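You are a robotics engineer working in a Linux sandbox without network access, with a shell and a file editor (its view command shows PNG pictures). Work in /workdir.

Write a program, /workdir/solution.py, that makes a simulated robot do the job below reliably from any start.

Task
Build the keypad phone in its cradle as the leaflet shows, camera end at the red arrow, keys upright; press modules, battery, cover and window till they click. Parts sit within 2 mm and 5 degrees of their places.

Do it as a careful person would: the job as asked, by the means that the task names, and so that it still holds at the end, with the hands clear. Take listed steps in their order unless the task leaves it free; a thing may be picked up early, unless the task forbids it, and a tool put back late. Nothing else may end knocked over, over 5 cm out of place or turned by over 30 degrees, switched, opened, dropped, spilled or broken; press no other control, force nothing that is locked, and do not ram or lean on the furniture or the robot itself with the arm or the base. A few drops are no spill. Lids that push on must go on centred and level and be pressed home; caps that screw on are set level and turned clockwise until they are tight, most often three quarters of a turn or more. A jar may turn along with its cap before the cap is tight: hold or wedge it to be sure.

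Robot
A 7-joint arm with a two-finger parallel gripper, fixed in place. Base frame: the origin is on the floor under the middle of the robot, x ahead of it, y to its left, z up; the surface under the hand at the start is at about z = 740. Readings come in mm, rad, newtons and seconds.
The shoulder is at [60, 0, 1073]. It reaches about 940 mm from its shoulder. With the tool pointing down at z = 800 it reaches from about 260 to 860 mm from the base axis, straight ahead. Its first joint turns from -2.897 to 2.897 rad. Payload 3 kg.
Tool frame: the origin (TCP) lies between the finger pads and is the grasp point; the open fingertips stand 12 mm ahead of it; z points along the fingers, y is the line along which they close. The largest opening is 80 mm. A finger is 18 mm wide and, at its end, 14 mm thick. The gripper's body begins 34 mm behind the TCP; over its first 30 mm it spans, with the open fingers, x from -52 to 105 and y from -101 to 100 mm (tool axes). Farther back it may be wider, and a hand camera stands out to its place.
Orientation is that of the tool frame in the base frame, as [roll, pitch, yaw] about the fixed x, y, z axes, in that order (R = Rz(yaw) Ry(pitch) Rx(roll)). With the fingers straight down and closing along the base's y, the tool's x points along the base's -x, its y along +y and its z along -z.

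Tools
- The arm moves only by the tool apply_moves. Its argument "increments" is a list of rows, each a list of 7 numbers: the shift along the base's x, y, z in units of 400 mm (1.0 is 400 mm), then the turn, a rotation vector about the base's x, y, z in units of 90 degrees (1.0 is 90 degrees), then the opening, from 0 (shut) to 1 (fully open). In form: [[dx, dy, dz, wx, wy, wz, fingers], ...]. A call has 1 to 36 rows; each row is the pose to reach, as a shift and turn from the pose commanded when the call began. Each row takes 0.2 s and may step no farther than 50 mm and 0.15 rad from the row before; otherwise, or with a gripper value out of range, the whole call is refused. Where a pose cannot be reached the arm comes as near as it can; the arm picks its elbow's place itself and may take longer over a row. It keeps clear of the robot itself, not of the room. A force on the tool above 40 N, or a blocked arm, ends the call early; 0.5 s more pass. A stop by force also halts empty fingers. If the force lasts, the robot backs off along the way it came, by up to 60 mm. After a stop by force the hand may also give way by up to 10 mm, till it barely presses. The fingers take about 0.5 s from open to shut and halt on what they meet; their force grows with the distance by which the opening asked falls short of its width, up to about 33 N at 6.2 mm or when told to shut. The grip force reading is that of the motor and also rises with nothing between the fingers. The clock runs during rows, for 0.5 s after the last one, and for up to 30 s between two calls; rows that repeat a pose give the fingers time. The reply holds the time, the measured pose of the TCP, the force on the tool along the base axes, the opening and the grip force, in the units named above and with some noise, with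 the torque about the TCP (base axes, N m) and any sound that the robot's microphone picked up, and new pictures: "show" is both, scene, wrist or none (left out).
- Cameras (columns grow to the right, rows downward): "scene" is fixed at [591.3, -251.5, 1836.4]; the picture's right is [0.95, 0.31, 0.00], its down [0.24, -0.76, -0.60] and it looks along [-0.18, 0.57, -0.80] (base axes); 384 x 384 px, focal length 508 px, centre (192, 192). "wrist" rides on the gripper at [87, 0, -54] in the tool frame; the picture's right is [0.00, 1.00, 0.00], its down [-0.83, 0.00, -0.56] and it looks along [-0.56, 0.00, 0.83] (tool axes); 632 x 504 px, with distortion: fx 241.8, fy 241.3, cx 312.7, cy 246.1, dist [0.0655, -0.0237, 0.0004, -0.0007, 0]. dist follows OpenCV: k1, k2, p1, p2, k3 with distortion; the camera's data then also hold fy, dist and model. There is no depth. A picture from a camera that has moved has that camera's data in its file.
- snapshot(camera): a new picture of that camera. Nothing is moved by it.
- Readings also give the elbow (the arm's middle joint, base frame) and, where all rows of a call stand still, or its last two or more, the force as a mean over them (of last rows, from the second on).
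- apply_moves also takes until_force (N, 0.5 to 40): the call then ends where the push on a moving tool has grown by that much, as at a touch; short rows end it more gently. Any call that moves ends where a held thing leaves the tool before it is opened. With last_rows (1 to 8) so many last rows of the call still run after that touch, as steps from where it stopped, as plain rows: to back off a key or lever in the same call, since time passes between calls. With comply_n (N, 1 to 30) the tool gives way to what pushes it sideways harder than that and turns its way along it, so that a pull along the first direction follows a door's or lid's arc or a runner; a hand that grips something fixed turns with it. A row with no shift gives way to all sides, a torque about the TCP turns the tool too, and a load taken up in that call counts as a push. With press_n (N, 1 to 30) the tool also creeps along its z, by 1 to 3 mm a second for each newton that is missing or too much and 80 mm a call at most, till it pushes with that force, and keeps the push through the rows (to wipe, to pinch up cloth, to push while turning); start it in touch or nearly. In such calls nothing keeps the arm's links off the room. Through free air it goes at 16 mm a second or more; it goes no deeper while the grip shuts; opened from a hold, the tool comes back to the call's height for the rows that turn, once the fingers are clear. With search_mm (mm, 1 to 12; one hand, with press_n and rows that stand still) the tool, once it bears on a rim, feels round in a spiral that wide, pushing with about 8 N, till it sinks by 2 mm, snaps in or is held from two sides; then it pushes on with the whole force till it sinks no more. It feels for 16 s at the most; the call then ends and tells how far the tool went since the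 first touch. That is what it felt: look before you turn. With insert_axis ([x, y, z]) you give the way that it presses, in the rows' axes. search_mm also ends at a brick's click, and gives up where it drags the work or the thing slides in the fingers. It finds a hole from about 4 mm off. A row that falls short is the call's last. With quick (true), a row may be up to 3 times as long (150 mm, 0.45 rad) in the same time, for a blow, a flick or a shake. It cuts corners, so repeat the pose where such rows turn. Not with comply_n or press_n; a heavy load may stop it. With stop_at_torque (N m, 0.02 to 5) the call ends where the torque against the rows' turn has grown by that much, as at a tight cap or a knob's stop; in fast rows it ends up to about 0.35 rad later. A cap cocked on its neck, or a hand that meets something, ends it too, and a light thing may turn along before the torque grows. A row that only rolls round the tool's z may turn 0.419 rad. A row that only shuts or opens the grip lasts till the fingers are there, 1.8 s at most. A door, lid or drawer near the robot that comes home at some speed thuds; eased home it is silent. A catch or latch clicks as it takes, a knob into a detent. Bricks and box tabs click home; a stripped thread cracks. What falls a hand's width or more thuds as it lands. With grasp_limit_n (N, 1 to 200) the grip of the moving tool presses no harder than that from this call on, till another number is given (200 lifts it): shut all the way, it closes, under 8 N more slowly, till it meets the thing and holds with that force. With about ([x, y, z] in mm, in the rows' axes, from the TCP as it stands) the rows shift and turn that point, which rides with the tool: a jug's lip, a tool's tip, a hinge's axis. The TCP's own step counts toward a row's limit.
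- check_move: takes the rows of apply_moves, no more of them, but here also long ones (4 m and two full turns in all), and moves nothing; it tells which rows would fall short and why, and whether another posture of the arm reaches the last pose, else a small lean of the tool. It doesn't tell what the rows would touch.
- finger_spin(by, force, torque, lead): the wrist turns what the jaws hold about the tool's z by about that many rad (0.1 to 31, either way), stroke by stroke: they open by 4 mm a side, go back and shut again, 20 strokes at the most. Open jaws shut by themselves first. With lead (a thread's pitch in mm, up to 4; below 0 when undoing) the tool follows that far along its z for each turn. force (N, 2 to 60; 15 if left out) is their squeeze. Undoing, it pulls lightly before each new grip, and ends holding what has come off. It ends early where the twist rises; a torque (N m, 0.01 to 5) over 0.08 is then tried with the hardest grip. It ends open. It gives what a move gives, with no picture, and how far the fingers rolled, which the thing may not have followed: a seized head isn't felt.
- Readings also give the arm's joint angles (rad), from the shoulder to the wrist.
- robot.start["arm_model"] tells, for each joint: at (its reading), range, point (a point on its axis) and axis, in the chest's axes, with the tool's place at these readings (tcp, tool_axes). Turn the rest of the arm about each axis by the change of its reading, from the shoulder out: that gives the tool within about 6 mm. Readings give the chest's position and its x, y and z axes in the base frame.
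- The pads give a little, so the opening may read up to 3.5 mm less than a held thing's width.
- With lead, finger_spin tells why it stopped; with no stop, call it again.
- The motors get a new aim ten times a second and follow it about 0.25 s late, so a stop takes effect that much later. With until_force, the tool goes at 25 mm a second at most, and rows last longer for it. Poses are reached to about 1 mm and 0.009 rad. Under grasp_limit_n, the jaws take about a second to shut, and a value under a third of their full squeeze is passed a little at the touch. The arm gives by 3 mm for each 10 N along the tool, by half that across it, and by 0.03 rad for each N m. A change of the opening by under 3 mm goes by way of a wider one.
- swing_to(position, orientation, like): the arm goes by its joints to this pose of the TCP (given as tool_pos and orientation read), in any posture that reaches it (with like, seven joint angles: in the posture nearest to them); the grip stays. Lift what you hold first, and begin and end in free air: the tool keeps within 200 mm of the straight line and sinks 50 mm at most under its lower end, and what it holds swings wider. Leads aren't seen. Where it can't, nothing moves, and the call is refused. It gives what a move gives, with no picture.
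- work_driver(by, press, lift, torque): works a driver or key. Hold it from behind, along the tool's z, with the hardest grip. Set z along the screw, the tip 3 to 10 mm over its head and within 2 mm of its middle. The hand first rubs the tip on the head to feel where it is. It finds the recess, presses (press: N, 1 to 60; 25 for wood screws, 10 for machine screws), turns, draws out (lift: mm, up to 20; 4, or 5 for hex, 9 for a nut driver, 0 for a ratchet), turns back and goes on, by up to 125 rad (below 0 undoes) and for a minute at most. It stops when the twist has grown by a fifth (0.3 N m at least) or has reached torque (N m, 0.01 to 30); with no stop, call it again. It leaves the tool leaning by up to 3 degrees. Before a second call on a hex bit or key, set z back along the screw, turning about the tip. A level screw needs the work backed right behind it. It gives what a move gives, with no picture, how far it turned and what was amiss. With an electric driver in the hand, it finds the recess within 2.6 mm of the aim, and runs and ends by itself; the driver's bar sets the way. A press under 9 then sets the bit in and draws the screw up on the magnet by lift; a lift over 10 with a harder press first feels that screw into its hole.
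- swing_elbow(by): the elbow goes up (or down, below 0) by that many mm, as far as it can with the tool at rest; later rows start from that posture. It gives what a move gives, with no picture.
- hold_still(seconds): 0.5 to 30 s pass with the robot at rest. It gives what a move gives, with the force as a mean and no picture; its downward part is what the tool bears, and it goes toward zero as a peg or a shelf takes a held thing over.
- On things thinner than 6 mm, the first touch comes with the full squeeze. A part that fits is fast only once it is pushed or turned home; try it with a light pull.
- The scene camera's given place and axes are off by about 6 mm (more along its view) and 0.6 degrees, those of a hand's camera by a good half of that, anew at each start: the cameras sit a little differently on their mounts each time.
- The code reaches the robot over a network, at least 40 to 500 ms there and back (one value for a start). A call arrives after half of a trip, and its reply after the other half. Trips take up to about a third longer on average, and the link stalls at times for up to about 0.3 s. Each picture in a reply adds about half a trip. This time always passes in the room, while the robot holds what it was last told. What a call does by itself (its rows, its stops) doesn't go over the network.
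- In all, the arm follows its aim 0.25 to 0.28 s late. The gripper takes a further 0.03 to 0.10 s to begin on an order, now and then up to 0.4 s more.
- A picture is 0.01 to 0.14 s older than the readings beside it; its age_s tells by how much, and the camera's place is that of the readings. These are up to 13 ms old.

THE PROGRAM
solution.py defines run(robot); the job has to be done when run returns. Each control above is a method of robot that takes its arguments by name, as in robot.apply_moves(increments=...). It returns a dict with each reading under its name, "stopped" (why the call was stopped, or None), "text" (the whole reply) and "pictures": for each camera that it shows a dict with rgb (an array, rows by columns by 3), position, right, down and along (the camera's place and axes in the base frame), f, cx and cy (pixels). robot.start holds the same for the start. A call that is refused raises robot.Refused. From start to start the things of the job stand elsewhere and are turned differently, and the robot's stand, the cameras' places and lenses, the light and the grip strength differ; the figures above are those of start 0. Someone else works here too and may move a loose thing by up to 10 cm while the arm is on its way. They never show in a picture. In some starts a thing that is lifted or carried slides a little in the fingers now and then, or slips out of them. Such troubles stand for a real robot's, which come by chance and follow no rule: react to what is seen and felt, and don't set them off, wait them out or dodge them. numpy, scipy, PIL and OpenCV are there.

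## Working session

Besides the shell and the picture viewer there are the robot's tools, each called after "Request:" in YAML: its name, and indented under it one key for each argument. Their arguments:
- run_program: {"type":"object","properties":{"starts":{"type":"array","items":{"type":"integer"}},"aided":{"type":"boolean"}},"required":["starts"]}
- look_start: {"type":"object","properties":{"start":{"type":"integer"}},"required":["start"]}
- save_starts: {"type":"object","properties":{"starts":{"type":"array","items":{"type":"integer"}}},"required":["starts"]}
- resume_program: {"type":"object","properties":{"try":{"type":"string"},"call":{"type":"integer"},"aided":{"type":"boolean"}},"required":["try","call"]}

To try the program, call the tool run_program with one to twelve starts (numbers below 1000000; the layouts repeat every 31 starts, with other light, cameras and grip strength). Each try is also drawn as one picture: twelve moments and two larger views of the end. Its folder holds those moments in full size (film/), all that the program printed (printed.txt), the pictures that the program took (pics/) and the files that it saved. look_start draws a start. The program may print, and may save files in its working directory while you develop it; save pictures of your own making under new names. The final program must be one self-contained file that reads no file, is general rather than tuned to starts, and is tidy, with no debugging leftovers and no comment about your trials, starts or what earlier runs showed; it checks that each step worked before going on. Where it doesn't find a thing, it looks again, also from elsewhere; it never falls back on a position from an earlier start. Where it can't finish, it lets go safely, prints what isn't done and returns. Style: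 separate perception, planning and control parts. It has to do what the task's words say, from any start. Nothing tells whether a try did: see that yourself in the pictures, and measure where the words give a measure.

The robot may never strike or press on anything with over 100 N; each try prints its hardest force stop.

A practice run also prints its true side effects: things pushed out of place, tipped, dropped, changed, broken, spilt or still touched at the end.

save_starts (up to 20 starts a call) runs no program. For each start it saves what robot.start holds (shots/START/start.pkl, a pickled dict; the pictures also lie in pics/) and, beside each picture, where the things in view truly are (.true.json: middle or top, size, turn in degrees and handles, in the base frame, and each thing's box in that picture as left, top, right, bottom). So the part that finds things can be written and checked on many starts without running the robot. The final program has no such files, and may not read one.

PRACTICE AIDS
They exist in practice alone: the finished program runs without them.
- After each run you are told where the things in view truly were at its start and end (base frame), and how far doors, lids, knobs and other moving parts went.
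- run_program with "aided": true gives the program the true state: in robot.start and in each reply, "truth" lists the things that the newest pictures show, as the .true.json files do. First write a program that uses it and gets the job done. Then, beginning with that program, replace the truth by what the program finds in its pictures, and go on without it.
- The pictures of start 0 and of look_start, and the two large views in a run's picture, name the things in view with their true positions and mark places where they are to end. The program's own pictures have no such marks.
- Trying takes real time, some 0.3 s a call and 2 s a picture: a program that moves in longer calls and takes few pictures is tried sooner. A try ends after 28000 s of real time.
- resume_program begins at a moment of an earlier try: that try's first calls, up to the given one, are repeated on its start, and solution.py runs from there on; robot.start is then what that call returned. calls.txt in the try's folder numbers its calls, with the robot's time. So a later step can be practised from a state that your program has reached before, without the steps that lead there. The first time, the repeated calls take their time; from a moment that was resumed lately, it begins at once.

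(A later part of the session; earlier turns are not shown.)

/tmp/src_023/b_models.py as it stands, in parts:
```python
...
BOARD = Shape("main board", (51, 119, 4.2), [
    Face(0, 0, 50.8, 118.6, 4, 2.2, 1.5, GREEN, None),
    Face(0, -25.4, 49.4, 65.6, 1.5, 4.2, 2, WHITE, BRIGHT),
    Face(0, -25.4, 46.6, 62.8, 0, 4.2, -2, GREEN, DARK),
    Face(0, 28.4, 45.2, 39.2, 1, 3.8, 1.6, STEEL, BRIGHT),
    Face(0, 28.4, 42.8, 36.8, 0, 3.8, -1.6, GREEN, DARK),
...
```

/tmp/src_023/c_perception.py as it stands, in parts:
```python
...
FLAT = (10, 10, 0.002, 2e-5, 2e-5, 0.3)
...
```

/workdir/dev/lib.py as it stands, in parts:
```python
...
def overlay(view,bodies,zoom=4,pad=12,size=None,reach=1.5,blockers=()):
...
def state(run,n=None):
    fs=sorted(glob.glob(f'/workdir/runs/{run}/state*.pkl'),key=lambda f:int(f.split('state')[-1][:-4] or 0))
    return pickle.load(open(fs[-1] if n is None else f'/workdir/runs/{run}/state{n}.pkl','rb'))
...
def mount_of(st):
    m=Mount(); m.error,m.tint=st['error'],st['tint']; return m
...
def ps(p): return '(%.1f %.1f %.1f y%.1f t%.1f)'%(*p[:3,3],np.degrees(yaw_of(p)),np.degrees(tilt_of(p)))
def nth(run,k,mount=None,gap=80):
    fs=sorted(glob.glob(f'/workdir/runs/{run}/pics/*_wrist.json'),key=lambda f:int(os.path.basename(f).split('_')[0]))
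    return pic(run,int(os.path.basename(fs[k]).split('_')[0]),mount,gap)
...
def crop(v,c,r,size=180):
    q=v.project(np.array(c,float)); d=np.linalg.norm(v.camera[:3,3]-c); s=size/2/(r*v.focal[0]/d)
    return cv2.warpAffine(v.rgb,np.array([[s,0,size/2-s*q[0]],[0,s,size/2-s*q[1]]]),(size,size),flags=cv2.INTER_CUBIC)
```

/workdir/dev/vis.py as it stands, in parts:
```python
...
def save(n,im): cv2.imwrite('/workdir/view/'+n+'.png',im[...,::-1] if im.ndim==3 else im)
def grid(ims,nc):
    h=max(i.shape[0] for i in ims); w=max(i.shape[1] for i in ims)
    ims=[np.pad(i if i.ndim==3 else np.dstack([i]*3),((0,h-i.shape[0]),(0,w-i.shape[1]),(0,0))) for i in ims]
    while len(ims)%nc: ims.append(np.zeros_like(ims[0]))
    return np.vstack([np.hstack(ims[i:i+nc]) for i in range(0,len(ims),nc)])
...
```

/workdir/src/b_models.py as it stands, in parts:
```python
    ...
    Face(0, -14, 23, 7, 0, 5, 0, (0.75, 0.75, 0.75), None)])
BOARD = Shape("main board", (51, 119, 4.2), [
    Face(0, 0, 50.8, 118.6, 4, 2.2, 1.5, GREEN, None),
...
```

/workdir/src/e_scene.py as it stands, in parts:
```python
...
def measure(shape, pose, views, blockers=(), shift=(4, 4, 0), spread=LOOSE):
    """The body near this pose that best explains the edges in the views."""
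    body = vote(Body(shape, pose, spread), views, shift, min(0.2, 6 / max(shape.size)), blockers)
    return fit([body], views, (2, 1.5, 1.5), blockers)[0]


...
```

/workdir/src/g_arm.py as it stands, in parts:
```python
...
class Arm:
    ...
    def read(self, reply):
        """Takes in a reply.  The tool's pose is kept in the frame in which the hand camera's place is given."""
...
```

```bash
cd /workdir; python3 dev/sum.py 024; grep -A40 STRESS runs/024_start1/log.txt | grep -v "base shell" | cut -c1-190 | head -45
```

```text
1 t=4123 came:gDeeegLneeeeeeeeeeeexeeeeeeeeeeexeeeeeeeeeeeexeeeeeeeeeeeexeeeeeeeeeeeexeeeeeeeeeeeexeeeeeeeeeeeeRRxeeeeeeeeeeeexeeeeeeeeeeeexeeeeeeeeeeeex FAIL  => play, call keypad, number keypad, front cover, screen window
2 t=2320 boar:gLneeeeeRRRReegDexexexeeeeRRRReRRRReeexexexegLDegi disp:gDegLg*i call:gDegLgi numb:gDei cove:xeegLg*i  => The phone is assembled.
3 t=1148 port:gDegi*pi moto:gDeeeeegLg*i wind:gDegLgi*pi  => The phone is assembled.
4 t=4848 shel:negLgi port:gDegLneeeeeeeegLneeeeeeeeeeegLneeeeeeeeegLneeeeeeeeeegLneeegLneeeeeeeegLneeeeeeeeegLneeeeeeeeegLneeeeeeeegLneeeeeeeeegL FAIL  => play, call keypad, number keypad, front cover, screen window
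5 t=1137 loud:gDeegLgi*pi batt:gDegi*pi boar:gLgi numb:gDegLgi cove:gLneg*i  => The phone is assembled.
6 t=1917 shel:gDegLgi port:gDegi*pi batt:gDeeegLgDegLgi*pi boar:gDeeeeeegDegi numb:gi~wpi cove:gDeeegLg*i wind:gDegi*pi  => The phone is assembled.
0/0 STRESS camera 13 16
48/17 bring FAILED hold=False tool (445.4 587.7 812.7 y-134.9 t179.7)
48/17 attempt again
53/22 examine camera (468.2 609.2 749.3 y0.0 t0.0) 4v -> (467.4 608.9 748.2 y-1.0 t13.8) m0.35 r0.00 T[366.0, 636.0] y128.0 t180 z[740.0, 745.0]
57/26 examine camera (450.8 629.4 754.5 y135.0 t0.0) 4v -> (455.2 623.4 758.8 y41.1 t45.0) m0.29 r0.28 T[366.0, 636.0] y128.0 t180 z[740.0, 745.0]
61/30 examine camera (368.2 634.2 749.3 y45.0 t0.0) 4v -> (366.2 636.5 745.7 y37.5 t177.8) m0.00 r0.77 T[366.0, 636.0] y128.0 t180 z[740.0, 745.0]
61/30 track_down (366.2 636.5 745.7 y37.5 t177.8)
61/30 choose_grip at(0 2 -21.3) yaw90 lean170 room3.0 False w12 cost19.0 fault0.0
66/32 grasp True (366.2 636.5 745.7 y37.5 t177.8) gap11.1 m0.00 [-0.00 0.09 -0.06 | 1.4 0.0 -0.0] free m0.00 [0.00 0.00 0.00 | 0.0 0.0 -0.0]
66/32 choose_spot (316.1 660.8 760.5 y-44.9 t137.0)
75/32 bear_down  f3.4/2 z+3.66 side 0.0 -0.2
78/32 attempt again
80/33 recognise camera (320.5 656.7 753.2 y44.9 t127.4) -> None T[324.0, 651.0] y133.0 t180 z[745.0, 750.0]
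85/38 examine camera (274.2 581.7 749.3 y67.5 t0.0) 4v -> (270.2 584.6 773.2 y157.0 t85.1) m0.16 r0.15 T[324.0, 651.0] y133.0 t180 z[745.0, 750.0]
90/42 examine camera (380.5 715.5 749.3 y67.5 t0.0) 4v -> (368.6 714.2 741.0 y63.0 t9.3) m0.16 r0.00 T[324.0, 651.0] y133.0 t180 z[745.0, 750.0]
94/46 examine camera (308.0 576.7 749.3 y67.5 t0.0) 4v -> (296.1 574.9 753.9 y62.4 t175.8) m0.00 r0.20 T[324.0, 651.0] y133.0 t180 z[745.0, 750.0]
99/51 examine camera (241.7 730.5 749.3 y67.5 t0.0) 4v -> (238.1 716.3 754.3 y62.8 t107.0) m0.02 r0.24 T[324.0, 651.0] y133.0 t180 z[745.0, 750.0]
103/55 examine camera (419.2 613.0 749.3 y45.0 t0.0) 4v -> (422.2 604.5 756.3 y45.5 t81.2) m0.02 r0.22 T[324.0, 651.0] y133.0 t180 z[745.0, 750.0]
107/59 examine camera (269.3 592.3 751.7 y64.9 t28.0) 4v -> (271.8 585.2 763.8 y58.1 t154.8) m0.00 r0.47 T[324.0, 651.0] y133.0 t180 z[745.0, 750.0]
114/65 examine camera (571.5 322.0 749.3 y45.0 t0.0) 4v -> (572.8 317.8 748.2 y134.2 t82.3) m0.00 r0.23 T[324.0, 651.0] y133.0 t180 z[745.0, 750.0]
118/69 examine camera (577.7 314.5 749.3 y45.0 t0.0) 4v -> (574.3 318.2 754.2 y133.2 t52.3) m0.13 r0.45 T[324.0, 651.0] y133.0 t180 z[745.0, 750.0]
124/74 examine camera (394.7 357.8 749.3 y135.0 t0.0) 4v -> (387.6 366.9 755.6 y134.2 t67.9) m0.30 r0.17 T[324.0, 651.0] y133.0 t180 z[745.0, 750.0]
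130/80 examine camera (411.1 840.1 749.3 y45.0 t0.0) 4v -> (400.0 840.6 752.4 y49.4 t171.4) m0.00 r0.26 T[324.0, 651.0] y133.0 t180 z[745.0, 750.0]
134/84 examine camera (112.3 691.3 749.3 y67.5 t0.0) 4v -> (123.3 689.5 742.9 y62.3 t21.7) m0.20 r0.00 T[324.0, 651.0] y133.0 t180 z[745.0, 750.0]
139/88 examine camera (680.6 539.8 749.3 y45.0 t0.0) 3v -> (680.8 542.0 751.5 y135.5 t120.5) m0.00 r0.58 T[324.0, 651.0] y133.0 t180 z[745.0, 750.0]
141/90 track_down (680.8 542.0 751.5 y135.5 t120.5)
141/90 choose_grip at(0 0 -22.8) yaw90 lean163 room3.0 False w12 cost21.1 fault7.1
   #144 stopped in row 7: the force on the tool changed by as much as was asked; the commanded pose now lies on the row's line, as far along as the tool got
144/91 reach_down False [3.79 0.31 -3.91 | -2.3 -0.3 2.0] f-0.2
145/91 grasp False (680.8 542.0 751.5 y135.5 t120.5) gap18.1
145/91 attempt again
149/94 examine camera (672.0 613.3 749.3 y45.0 t0.0) 2v -> (670.9 603.5 765.7 y35.1 t158.0) m0.00 r0.62 T[324.0, 651.0] y133.0 t180 z[745.0, 750.0]
151/96 examine camera (678.3 629.5 749.3 y135.0 t0.0) 2v -> (675.8 629.6 748.5 y120.7 t130.2) m0.00 r0.26 T[324.0, 651.0] y133.0 t180 z[745.0, 750.0]
153/98 examine camera (645.8 559.5 749.3 y45.0 t0.0) 2v -> (653.5 571.8 759.7 y138.1 t105.7) m0.00 r0.08 T[324.0, 651.0] y133.0 t180 z[745.0, 750.0]
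156/101 examine camera (659.5 613.3 749.3 y45.0 t0.0) 2v -> (667.6 613.1 753.0 y30.9 t12.5) m0.39 r0.40 T[324.0, 651.0] y133.0 t180 z[745.0, 750.0]
158/103 examine camera (659.5 623.3 749.3 y135.0 t0.0) 2v -> (674.2 615.0 751.6 y32.2 t15.8) m0.41 r0.48 T[324.0, 651.0] y133.0 t180 z[745.0, 750.0]
160/105 examine camera (659.5 633.3 749.3 y135.0 t0.0) 2v -> (667.1 646.3 775.5 y66.0 t165.3) m0.00 r0.03 T[324.0, 651.0] y133.0 t180 z[745.0, 750.0]
166/111 examine camera (571.5 322.0 749.3 y45.0 t0.0) 4v -> (577.4 315.0 748.8 y35.6 t15.2) m0.28 r0.44 T[324.0, 651.0] y133.0 t180 z[745.0, 750.0]
170/115 examine camera (577.7 314.5 749.3 y45.0 t0.0) 4v -> (577.1 315.8 748.6 y40.6 t12.2) m0.27 r0.44 T[324.0, 651.0] y133.0 t180 z[745.0, 750.0]
176/120 examine camera (400.9 351.5 749.3 y135.0 t0.0) 4v -> (408.7 343.0 751.3 y136.9 t98.9) m0.26 r0.19 T[324.0, 651.0] y133.0 t180 z[745.0, 750.0]
182/126 examine camera (406.1 836.3 749.3 y45.0 t0.0) 4v -> (390.9 831.5 747.6 y155.8 t139.6) m0.00 r0.38 T[324.0, 651.0] y133.0 t180 z[745.0, 750.0]
```

```bash
cd /workdir; grep -A32 STRESS runs/024_start4/log.txt | grep -v "base shell" | cut -c1-190 | head -36; grep -E "choose_|grasp|track_down" runs/024_start4/log.txt | tail -12 | cut -c1-150
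```

```text
0/0 STRESS charging port 7 10
91/31 bring FAILED hold=False tool (384.8 498.4 812.7 y-134.3 t179.9)
91/31 attempt again
96/36 examine charging port (330.5 507.4 749.1 y126.0 t0.0) 4v -> (329.1 507.0 748.3 y124.0 t167.2) m0.00 r0.75 T[330.0, 508.0] y124.0 t170 z[740.0, 750.0]
96/36 track_down (329.1 507.0 748.3 y124.0 t167.2)
96/36 choose_grip at(0 5 -21.3) yaw90 lean172 room3.0 False w28 cost19.8 fault0.0
101/38 grasp True (329.1 507.0 748.3 y124.0 t167.2) gap26.7 m0.00 [-0.00 -0.01 0.17 | -2.3 -0.0 0.0] free m0.00 [0.00 0.00 0.00 | 0.0 0.0 -0.0]
101/38 choose_spot (335.1 471.8 756.3 y-45.1 t137.0)
104/38 bear_down  f2.6/2 z+7.50 side 0.8 -1.5
107/38 attempt again
108/39 recognise charging port (338.3 468.3 751.1 y44.8 t129.2) -> None T[344.0, 464.0] y46.0 t180 z[740.0, 745.0]
113/44 examine charging port (343.3 464.5 749.1 y54.0 t0.0) 4v -> (343.3 463.6 745.3 y46.4 t176.1) m0.00 r0.66 T[344.0, 464.0] y46.0 t180 z[740.0, 745.0]
117/48 examine charging port (413.8 486.3 754.3 y-45.1 t0.0) 4v -> (413.9 485.6 752.7 y-45.0 t16.1) m0.62 r0.00 T[344.0, 464.0] y46.0 t180 z[740.0, 745.0]
121/52 examine charging port (357.1 464.5 749.1 y144.0 t0.0) 4v -> (343.2 463.4 745.2 y46.6 t179.8) m0.00 r0.65 T[344.0, 464.0] y46.0 t180 z[740.0, 745.0]
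127/58 examine charging port (328.3 455.3 749.1 y54.0 t0.0) 4v -> (343.1 463.7 745.2 y46.2 t173.4) m0.00 r0.60 T[344.0, 464.0] y46.0 t180 z[740.0, 745.0]
136/66 examine charging port (194.7 661.7 758.6 y54.0 t52.0) 4v -> (191.7 658.0 760.1 y23.7 t84.9) m0.22 r0.20 T[344.0, 464.0] y46.0 t180 z[740.0, 745.0]
141/70 examine charging port (437.3 769.5 749.1 y90.0 t0.0) 4v -> (448.8 763.9 740.6 y138.0 t43.1) m0.55 r0.28 T[344.0, 464.0] y46.0 t180 z[740.0, 745.0]
149/77 examine charging port (346.3 457.0 749.1 y54.0 t0.0) 4v -> (343.3 463.5 745.3 y46.6 t178.6) m0.00 r0.69 T[344.0, 464.0] y46.0 t180 z[740.0, 745.0]
153/81 examine charging port (335.1 443.2 749.1 y54.0 t0.0) 4v -> (343.4 463.5 745.3 y46.2 t178.0) m0.00 r0.66 T[344.0, 464.0] y46.0 t180 z[740.0, 745.0]
153/81 track_down (343.3 463.5 745.3 y46.6 t178.6)
153/81 choose_grip at(0 4 -21.4) yaw90 lean170 room3.0 False w28 cost19.6 fault0.0
157/83 grasp True (343.3 463.5 745.3 y46.6 t178.6) gap27.2 m0.00 [0.00 0.17 0.13 | -1.7 -0.0 -0.0] free m0.00 [0.00 0.00 0.00 | -0.0 -0.0 -0.0]
157/83 choose_spot (352.9 416.6 755.3 y-135.1 t137.0)
166/83 bear_down  f2.0/2 z+3.45 side 0.2 0.2
169/83 attempt again
170/84 recognise charging port (349.5 413.3 746.3 y-45.2 t127.1) -> None T[347.0, 410.0] y-45.0 t180 z[740.0, 745.0]
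175/89 examine charging port (345.8 410.8 749.1 y144.0 t0.0) 4v -> (345.8 409.5 745.4 y135.4 t173.6) m0.00 r0.68 T[347.0, 410.0] y-45.0 t180 z[740.0, 745.0]
179/93 examine charging port (413.8 486.3 754.3 y-45.1 t0.0) 4v -> (414.6 486.4 760.3 y134.9 t82.7) m0.57 r0.18 T[347.0, 410.0] y-45.0 t180 z[740.0, 745.0]
183/97 examine charging port (462.6 458.8 754.3 y36.0 t0.0) 4v -> (462.5 458.4 757.2 y33.4 t16.6) m0.38 r0.21 T[347.0, 410.0] y-45.0 t180 z[740.0, 745.0]
188/102 examine charging port (359.5 398.3 749.1 y144.0 t0.0) 4v -> (346.1 409.7 745.4 y135.1 t173.3) m0.00 r0.60 T[347.0, 410.0] y-45.0 t180 z[740.0, 745.0]
194/107 examine charging port (339.6 421.6 749.1 y126.0 t0.0) 4v -> (346.4 409.9 744.8 y135.7 t173.5) m0.00 r0.64 T[347.0, 410.0] y-45.0 t180 z[740.0, 745.0]
198/111 examine charging port (329.6 430.3 749.1 y144.0 t0.0) 4v -> (346.4 409.1 745.7 y136.4 t171.2) m0.00 r0.66 T[347.0, 410.0] y-45.0 t180 z[740.0, 745.0]
204/116 examine charging port (352.6 407.5 749.1 y144.0 t0.0) 4v -> (346.1 409.6 745.4 y135.3 t168.6) m0.00 r0.63 T[347.0, 410.0] y-45.0 t180 z[740.0, 745.0]
597/399 track_down (365.9 440.4 745.5 y44.5 t179.3)
597/399 choose_grip at(0 -4 -20.7) yaw-90 lean169 room3.0 False w28 cost19.2 fault0.0
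603/401 grasp True (365.9 440.4 745.5 y44.5 t179.3) gap27.0 m0.00 [-0.00 -0.17 -0.60 | 3.0 0.0 -0.0] free m0.00 [0.00 0.00 0.00 | 0.0 -0.0 0.0]
603/401 choose_spot (351.1 446.8 755.3 y44.9 t137.0)
663/444 track_down (358.8 454.3 745.4 y135.1 t168.4)
663/444 choose_grip at(-0 6 -20.0) yaw90 lean158 room3.0 False w28 cost17.8 fault0.0
670/446 grasp True (358.8 454.3 745.4 y135.1 t168.4) gap27.2 m0.00 [0.00 -0.10 0.24 | 2.5 -0.0 0.0] free m0.00 [0.00 0.00 0.00 | -0.0 0.0 -0.0]
670/446 choose_spot (358.6 440.3 755.3 y-45.1 t137.0)
733/493 track_down (366.0 433.4 745.4 y44.5 t176.4)
733/493 choose_grip at(-0 -4 -21.0) yaw-90 lean167 room3.0 False w28 cost18.8 fault0.0
737/495 grasp True (366.0 433.4 745.4 y44.5 t176.4) gap26.8 m0.00 [0.00 0.29 -0.07 | -0.4 0.0 0.0] free m0.00 [0.00 0.00 0.00 | 0.0 0.0 0.0]
737/495 choose_spot (342.7 446.4 755.4 y44.9 t137.0)
```

```bash
cd /workdir; awk '/attempt battery True/{f=1} f{print} /attempt main board True/{exit}' runs/024_start2/log.txt | grep -v -E "base shell|again|track_down|^$" | sed 's/main board //; s/the commanded pose.*//' | cut -c1-170
```

```text
199/52 attempt battery True t=441 cpu=52
200/53 recognise (271.6 813.2 754.3 y-49.8 t0.0) -> (271.5 813.5 753.8 y-49.6 t0.0) m0.87 T[272.0, 814.0] y-50.0 t0 z[754.0, 758.0]
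200/53 choose_grip at(-0 -32 1.4) yaw-90 lean10 room3.0 False w51 cost1.7 fault0.0
204/55 grasp True (271.5 813.4 753.8 y-49.6 t0.0) gap49.9 m0.72 [-0.08 -0.73 0.14 | 2.4 0.0 -4.2] free m0.68 [0.02 0.33 0.05 | 1.0 1.5 -0.1]
204/55 choose_spot (322.6 702.6 758.5 y-134.8 t170.1)
212/55 bear_down  f2.2/2 z+3.80 side 0.2 0.4
216/56 recognise (344.8 724.4 745.0 y-45.1 t0.0) -> None T[345.0, 725.0] y-45.0 t0 z[745.0, 749.0]
221/61 examine (344.8 724.4 748.8 y-45.0 t0.0) 4v -> (344.3 724.9 744.8 y-45.1 t0.1) m0.61 r0.61 T[345.0, 725.0] y-45.0 t0 z[745.0, 749.0]
225/65 examine (304.8 684.4 748.8 y-45.0 t0.0) 4v -> (317.4 697.2 744.4 y-47.1 t1.6) m0.15 r0.15 T[345.0, 725.0] y-45.0 t0 z[745.0, 749.0]
229/69 examine (416.6 628.7 759.6 y-45.0 t0.0) 4v -> (424.8 627.3 756.8 y-43.2 t4.2) m0.15 r0.15 T[345.0, 725.0] y-45.0 t0 z[745.0, 749.0]
234/74 examine (348.1 771.0 748.8 y-135.0 t0.0) 4v -> (339.5 770.1 742.6 y-135.7 t5.2) m0.18 r0.18 T[345.0, 725.0] y-45.0 t0 z[745.0, 749.0]
242/81 examine (306.2 732.0 748.8 y-146.2 t0.0) 4v -> (297.6 721.3 744.9 y-135.0 t0.9) m0.16 r0.16 T[345.0, 725.0] y-45.0 t0 z[745.0, 749.0]
   #245 out of reach, approached as far as the arm can: row 2 (row 2: the arm is stretched; short by 6.0 mm and 0.0 rad)
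   #246 out of reach, approached as far as the arm can: row 5 (row 5: the arm is stretched; short by 4.0 mm and 0.052 rad)
   #247 out of reach, approached as far as the arm can: row 9 (row 9: the arm is stretched; short by 3.0 mm and 0.052 rad)
   #248 out of reach, approached as far as the arm can: row 14 (row 14: the arm is stretched; short by 2.0 mm and 0.052 rad)
249/87 examine (218.6 1031.9 748.8 y135.0 t0.0) 4v -> (219.1 1035.7 748.8 y-23.8 t67.7) m0.12 r0.12 T[345.0, 725.0] y-45.0 t0 z[745.0, 749.0]
256/94 examine (319.3 315.5 756.7 y46.9 t28.0) 4v -> (333.3 307.8 747.5 y114.6 t75.9) m0.08 r0.08 T[345.0, 725.0] y-45.0 t0 z[745.0, 749.0]
256/94 choose_grip at(0 -5 2.6) yaw-90 lean0 room3.0 True w49 cost0.0 fault0.0
261/96 grasp True (344.3 724.9 744.8 y-45.0 t0.0) gap48.4 m0.23 [-0.02 -0.31 -0.16 | 2.0 0.0 -1.4] free m0.72 [-0.19 1.10 0.26 | 10.1 6.9 2.8]
0/0 STRESS 5 8
264/96 bring FAILED hold=False tool (413.6 626.0 817.2 y-135.3 t179.7)
269/101 examine (373.2 683.7 748.8 y-45.0 t0.0) 4v -> (372.8 686.8 743.7 y-45.6 t7.3) m0.87 r0.87 T[373.0, 687.0] y-46.0 t7 z[740.0, 751.0]
269/101 choose_grip at(-24 -5 2.7) yaw-90 lean1 room3.0 False w1 cost3.8 fault0.0
275/103 grasp False (372.8 686.8 743.7 y-45.6 t7.4) gap3.4
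280/108 examine (372.8 686.8 748.8 y-45.0 t0.0) 4v -> (372.5 686.9 743.7 y-45.7 t7.4) m0.81 r0.81 T[373.0, 687.0] y-46.0 t7 z[740.0, 751.0]
280/108 choose_grip at(-24 -20 2.6) yaw-90 lean0 room3.0 False w1 cost4.0 fault0.0
288/110 grasp False (372.6 686.9 743.8 y-45.7 t7.4) gap2.7
293/115 examine (372.6 686.9 748.8 y-45.0 t0.0) 4v -> (372.4 687.1 743.7 y-45.9 t7.5) m0.86 r0.86 T[373.0, 687.0] y-46.0 t8 z[740.0, 751.0]
293/115 choose_grip at(-24 -40 2.7) yaw-90 lean1 room3.0 False w1 cost4.5 fault0.0
299/117 grasp False (372.4 687.1 743.7 y-45.9 t7.6) gap1.9
304/122 examine (372.4 687.1 748.8 y-45.0 t0.0) 4v -> (372.9 686.5 743.7 y-45.5 t7.3) m0.66 r0.66 T[374.0, 687.0] y-46.0 t7 z[740.0, 751.0]
309/126 examine (375.8 730.4 748.8 y-135.0 t0.0) 4v -> (364.7 734.6 746.0 y-134.2 t11.8) m0.15 r0.15 T[374.0, 687.0] y-46.0 t7 z[740.0, 751.0]
313/130 examine (416.6 628.7 759.6 y-45.0 t0.0) 4v -> (414.9 633.8 757.2 y134.9 t4.4) m0.19 r0.19 T[374.0, 687.0] y-46.0 t7 z[740.0, 751.0]
319/136 examine (383.4 740.7 748.8 y-157.5 t0.0) 4v -> (394.1 728.3 752.4 y143.6 t29.6) m0.12 r0.12 T[374.0, 687.0] y-46.0 t7 z[740.0, 751.0]
   #325 out of reach, approached as far as the arm can: row 2 (row 2: the arm is stretched; short by 3.0 mm and 0.0 rad)
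   #326 out of reach, approached as far as the arm can: row 5 (row 5: the arm is stretched; short by 6.0 mm and 0.122 rad)
   #327 out of reach, approached as far as the arm can: row 10 (row 10: the arm is stretched; short by 3.0 mm and 0.122 rad)
   #328 out of reach, approached as far as the arm can: row 12 (row 12: the arm is stretched; short by 2.0 mm and 0.052 rad)
329/144 examine (218.6 1031.9 748.8 y135.0 t0.0) 4v -> (210.4 1029.2 750.4 y-47.2 t31.0) m0.14 r0.14 T[374.0, 687.0] y-46.0 t7 z[740.0, 751.0]
   #330 out of reach, approached as far as the arm can: row 1 (row 1: the arm is stretched; short by 11.0 mm and 0.0 rad)
   #331 out of reach, approached as far as the arm can: row 11 (row 11: the arm is stretched; short by 4.0 mm and 0.122 rad)
   #332 out of reach, approached as far as the arm can: row 5 (row 5: the arm is stretched; short by 4.0 mm and 0.052 rad)
   #333 out of reach, approached as far as the arm can: row 9 (row 9: the arm is stretched; short by 2.0 mm and 0.052 rad)
333/148 examine (168.6 1031.9 748.8 y-135.0 t0.0) 4v -> (171.7 1045.4 736.3 y-135.5 t8.7) m0.20 r0.20 T[374.0, 687.0] y-46.0 t7 z[740.0, 751.0]
339/154 examine (327.0 651.5 748.8 y-56.3 t0.0) 4v -> (342.2 656.4 743.3 y134.4 t7.3) m0.26 r0.26 T[374.0, 687.0] y-46.0 t7 z[740.0, 751.0]
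345/159 examine (319.1 315.4 756.7 y46.9 t28.0) 4v -> (332.7 306.1 757.8 y-57.4 t70.0) m0.08 r0.08 T[374.0, 687.0] y-46.0 t7 z[740.0, 751.0]
345/159 choose_grip at(-24 -11 4.0) yaw90 lean32 room3.0 False w1 cost6.6 fault0.0
350/160 reach_down True [0.52 -0.44 -0.24 | 1.6 -1.1 -0.6] f2.3
354/161 grasp False (372.9 686.4 743.7 y-45.5 t7.3) gap2.3
360/166 examine (372.9 686.4 748.8 y-45.0 t0.0) 4v -> (373.1 686.5 743.8 y-46.1 t7.4) m0.76 r0.76 T[374.0, 687.0] y-46.0 t7 z[740.0, 751.0]
360/166 choose_grip at(-24 -26 4.0) yaw90 lean31 room3.0 False w1 cost6.8 fault0.0
364/167 reach_down True [0.64 -0.19 -0.11 | -2.0 -2.3 -1.4] f1.7
367/168 grasp False (373.1 686.4 743.7 y-46.1 t7.3) gap2.9
373/173 examine (369.8 686.4 748.8 y-45.0 t0.0) 4v -> (372.3 685.8 743.7 y-46.9 t7.4) m0.77 r0.77 T[373.0, 686.0] y-47.0 t7 z[740.0, 751.0]
373/173 choose_grip at(-24 -5 2.6) yaw-90 lean0 room3.0 False w1 cost3.8 fault0.0
381/175 grasp False (372.3 685.8 743.7 y-46.9 t7.4) gap2.0
386/180 examine (372.3 685.8 748.8 y-45.0 t0.0) 4v -> (372.1 685.9 743.7 y-46.9 t7.5) m0.85 r0.85 T[373.0, 686.0] y-47.0 t7 z[740.0, 751.0]
386/180 choose_grip at(-24 -46 4.0) yaw90 lean32 room3.0 False w1 cost7.3 fault0.0
392/181 reach_down True [0.91 -0.29 0.26 | 2.6 -1.5 -2.8] f2.3
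393/182 grasp True (372.1 685.8 743.7 y-46.9 t7.5) gap0.8 m0.39 [0.19 -0.74 -0.11 | 0.7 -0.0 8.0] free m0.96 [-0.01 -0.51 -0.03 | -3.7 -31.2 -4.4]
393/182 choose_spot (295.4 702.5 760.9 y44.5 t148.5)
   #394 stopped in row 6: the held thing left the tool; 
396/182 bring FAILED hold=False tool (297.0 700.8 797.4 y44.0 t148.5)
402/187 examine (356.5 698.4 748.8 y-45.0 t0.0) 4v -> (358.8 699.0 745.0 y-48.8 t0.1) m0.77 r0.77 T[359.0, 699.0] y-49.0 t0 z[745.0, 749.0]
402/187 choose_grip at(0 -5 2.6) yaw-90 lean0 room3.0 True w49 cost0.0 fault0.0
406/189 grasp True (358.8 699.0 744.8 y-48.8 t0.0) gap48.1 m0.75 [-0.36 -0.15 0.23 | -1.4 0.0 -1.8] free m0.81 [0.08 0.10 0.07 | 0.7 18.2 0.6]
407/190 slid_pose 0.00 [0.00 0.00 0.00 | -0.0 -0.0 0.0]
422/190 bear_down  f4.4/3 z+0.67 side -0.5 -0.6
427/192 inspect [-0.14 0.35 0.09 | -1.9 -1.7 4.2] m0.92 lift0.25 T[417.0, 630.0] y-45.0 t0 z[760.0, 763.0]
427/192 attempt True t=1601 cpu=405
```

```bash
cd /workdir; export OMP_NUM_THREADS=1 OPENBLAS_NUM_THREADS=1; cat > /tmp/t.py <<'EOF'
exec(open('/workdir/dev/lib.py').read())
r='024_start2'; st=state(r,256); m=mount_of(st)
ims=[]
for k in (56,58,59):
    v=nth(r,k,m)
    b=measure(BOARD,st['poses']['main board'],[v],spread=FLAT); print(b.match,ps(b.pose))
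    ims.append(overlay(v,[b],size=480))
r='024_start1'; st=state(r,141); m=mount_of(st)
for k in (33,34):
    v=nth(r,k,m); ims.append(crop(v,(324,651,748),40,360))
save(grid(ims,3),'a')
EOF
python3 /tmp/t.py; sed -n 1,30p dev/vis.py
```

```text
0.6303501945525292 (344.6 724.8 744.8 y-45.1 t0.0)
0.6731517509727627 (344.4 725.1 744.8 y-45.1 t0.0)
0.7406143344709898 (344.3 724.9 744.8 y-45.0 t0.0)
import numpy as np, cv2, pickle
def project(pic,P):
    P=np.asarray(P,float)-np.asarray(pic['position'])
    z=P@np.asarray(pic['along']); x=P@np.asarray(pic['right'])/z; y=P@np.asarray(pic['down'])/z
    if 'dist' in pic:
        k1,k2,p1,p2,k3=pic['dist']; r2=x*x+y*y; k=1+k1*r2+k2*r2*r2+k3*r2**3
        x,y=x*k+2*p1*x*y+p2*(r2+2*x*x), y*k+p1*(r2+2*y*y)+2*p2*x*y
        bad=(z<=0)|(r2>3.2); x=np.where(bad,1e3,x)
    return np.stack([pic['cx']+pic['f']*x,pic['cy']+pic.get('fy',pic['f'])*y],-1)
def ortho(pic,c,ex,ey,w,h,s,interp=cv2.INTER_CUBIC):
    """w,h in mm, s px/mm; ey up"""
    u=(np.arange(int(w*s))-(int(w*s)-1)/2)/s; v=-(np.arange(int(h*s))-(int(h*s)-1)/2)/s
    P=np.asarray(c)+u[None,:,None]*np.asarray(ex)+v[:,None,None]*np.asarray(ey)
    q=project(pic,P).astype(np.float32)
    return cv2.remap(pic['rgb'],q[...,0],q[...,1],interp)
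def axes(deg):
    y=np.radians(deg); return np.array([np.cos(y),np.sin(y),0]),np.array([-np.sin(y),np.cos(y),0])
def save(n,im): cv2.imwrite('/workdir/view/'+n+'.png',im[...,::-1] if im.ndim==3 else im)
def grid(ims,nc):
    h=max(i.shape[0] for i in ims); w=max(i.shape[1] for i in ims)
    ims=[np.pad(i if i.ndim==3 else np.dstack([i]*3),((0,h-i.shape[0]),(0,w-i.shape[1]),(0,0))) for i in ims]
    while len(ims)%nc: ims.append(np.zeros_like(ims[0]))
    return np.vstack([np.hstack(ims[i:i+nc]) for i in range(0,len(ims),nc)])
from scipy.spatial.transform import Rotation as Rot
def corrected(p,x):
    R0=np.column_stack([p[k] for k in('right','down','along')]); q=dict(p)
    R=R0@Rot.from_rotvec(x[3:6]).as_matrix()
    q['position']=p['position']+R0@np.asarray(x[:3]); q['right'],q['down'],q['along']=R.T
    return q
X10=[-0.2471, 1.1939, 7.7411, 0.0001, 0.0008, 0.0062]Traceback (most recent call last):
  File "/tmp/t.py", line 11, in <module>
    save(grid(ims,3),'a')
    ~~~~^^^^^^^^^^^^^^^^^
  File "/workdir/dev/vis.py", line 18, in save
    def save(n,im): cv2.imwrite('/workdir/view/'+n+'.png',im[...,::-1] if im.ndim==3 else im)
                                ~~~~~~~~~~~~~~~~^~
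numpy._core._exceptions._UFuncNoLoopError: ufunc 'add' did not contain a loop with signature matching types (dtype('<U14'), dtype('uint8')) -> None
```

```bash
cd /workdir; export OMP_NUM_THREADS=1 OPENBLAS_NUM_THREADS=1; sed -i "s/save(grid(ims,3),'a')/save('a',grid(ims,3))/" /tmp/t.py; python3 /tmp/t.py
```

```text
0.6303501945525292 (344.6 724.8 744.8 y-45.1 t0.0)
0.6731517509727627 (344.4 725.1 744.8 y-45.1 t0.0)
0.7406143344709898 (344.3 724.9 744.8 y-45.0 t0.0)
```

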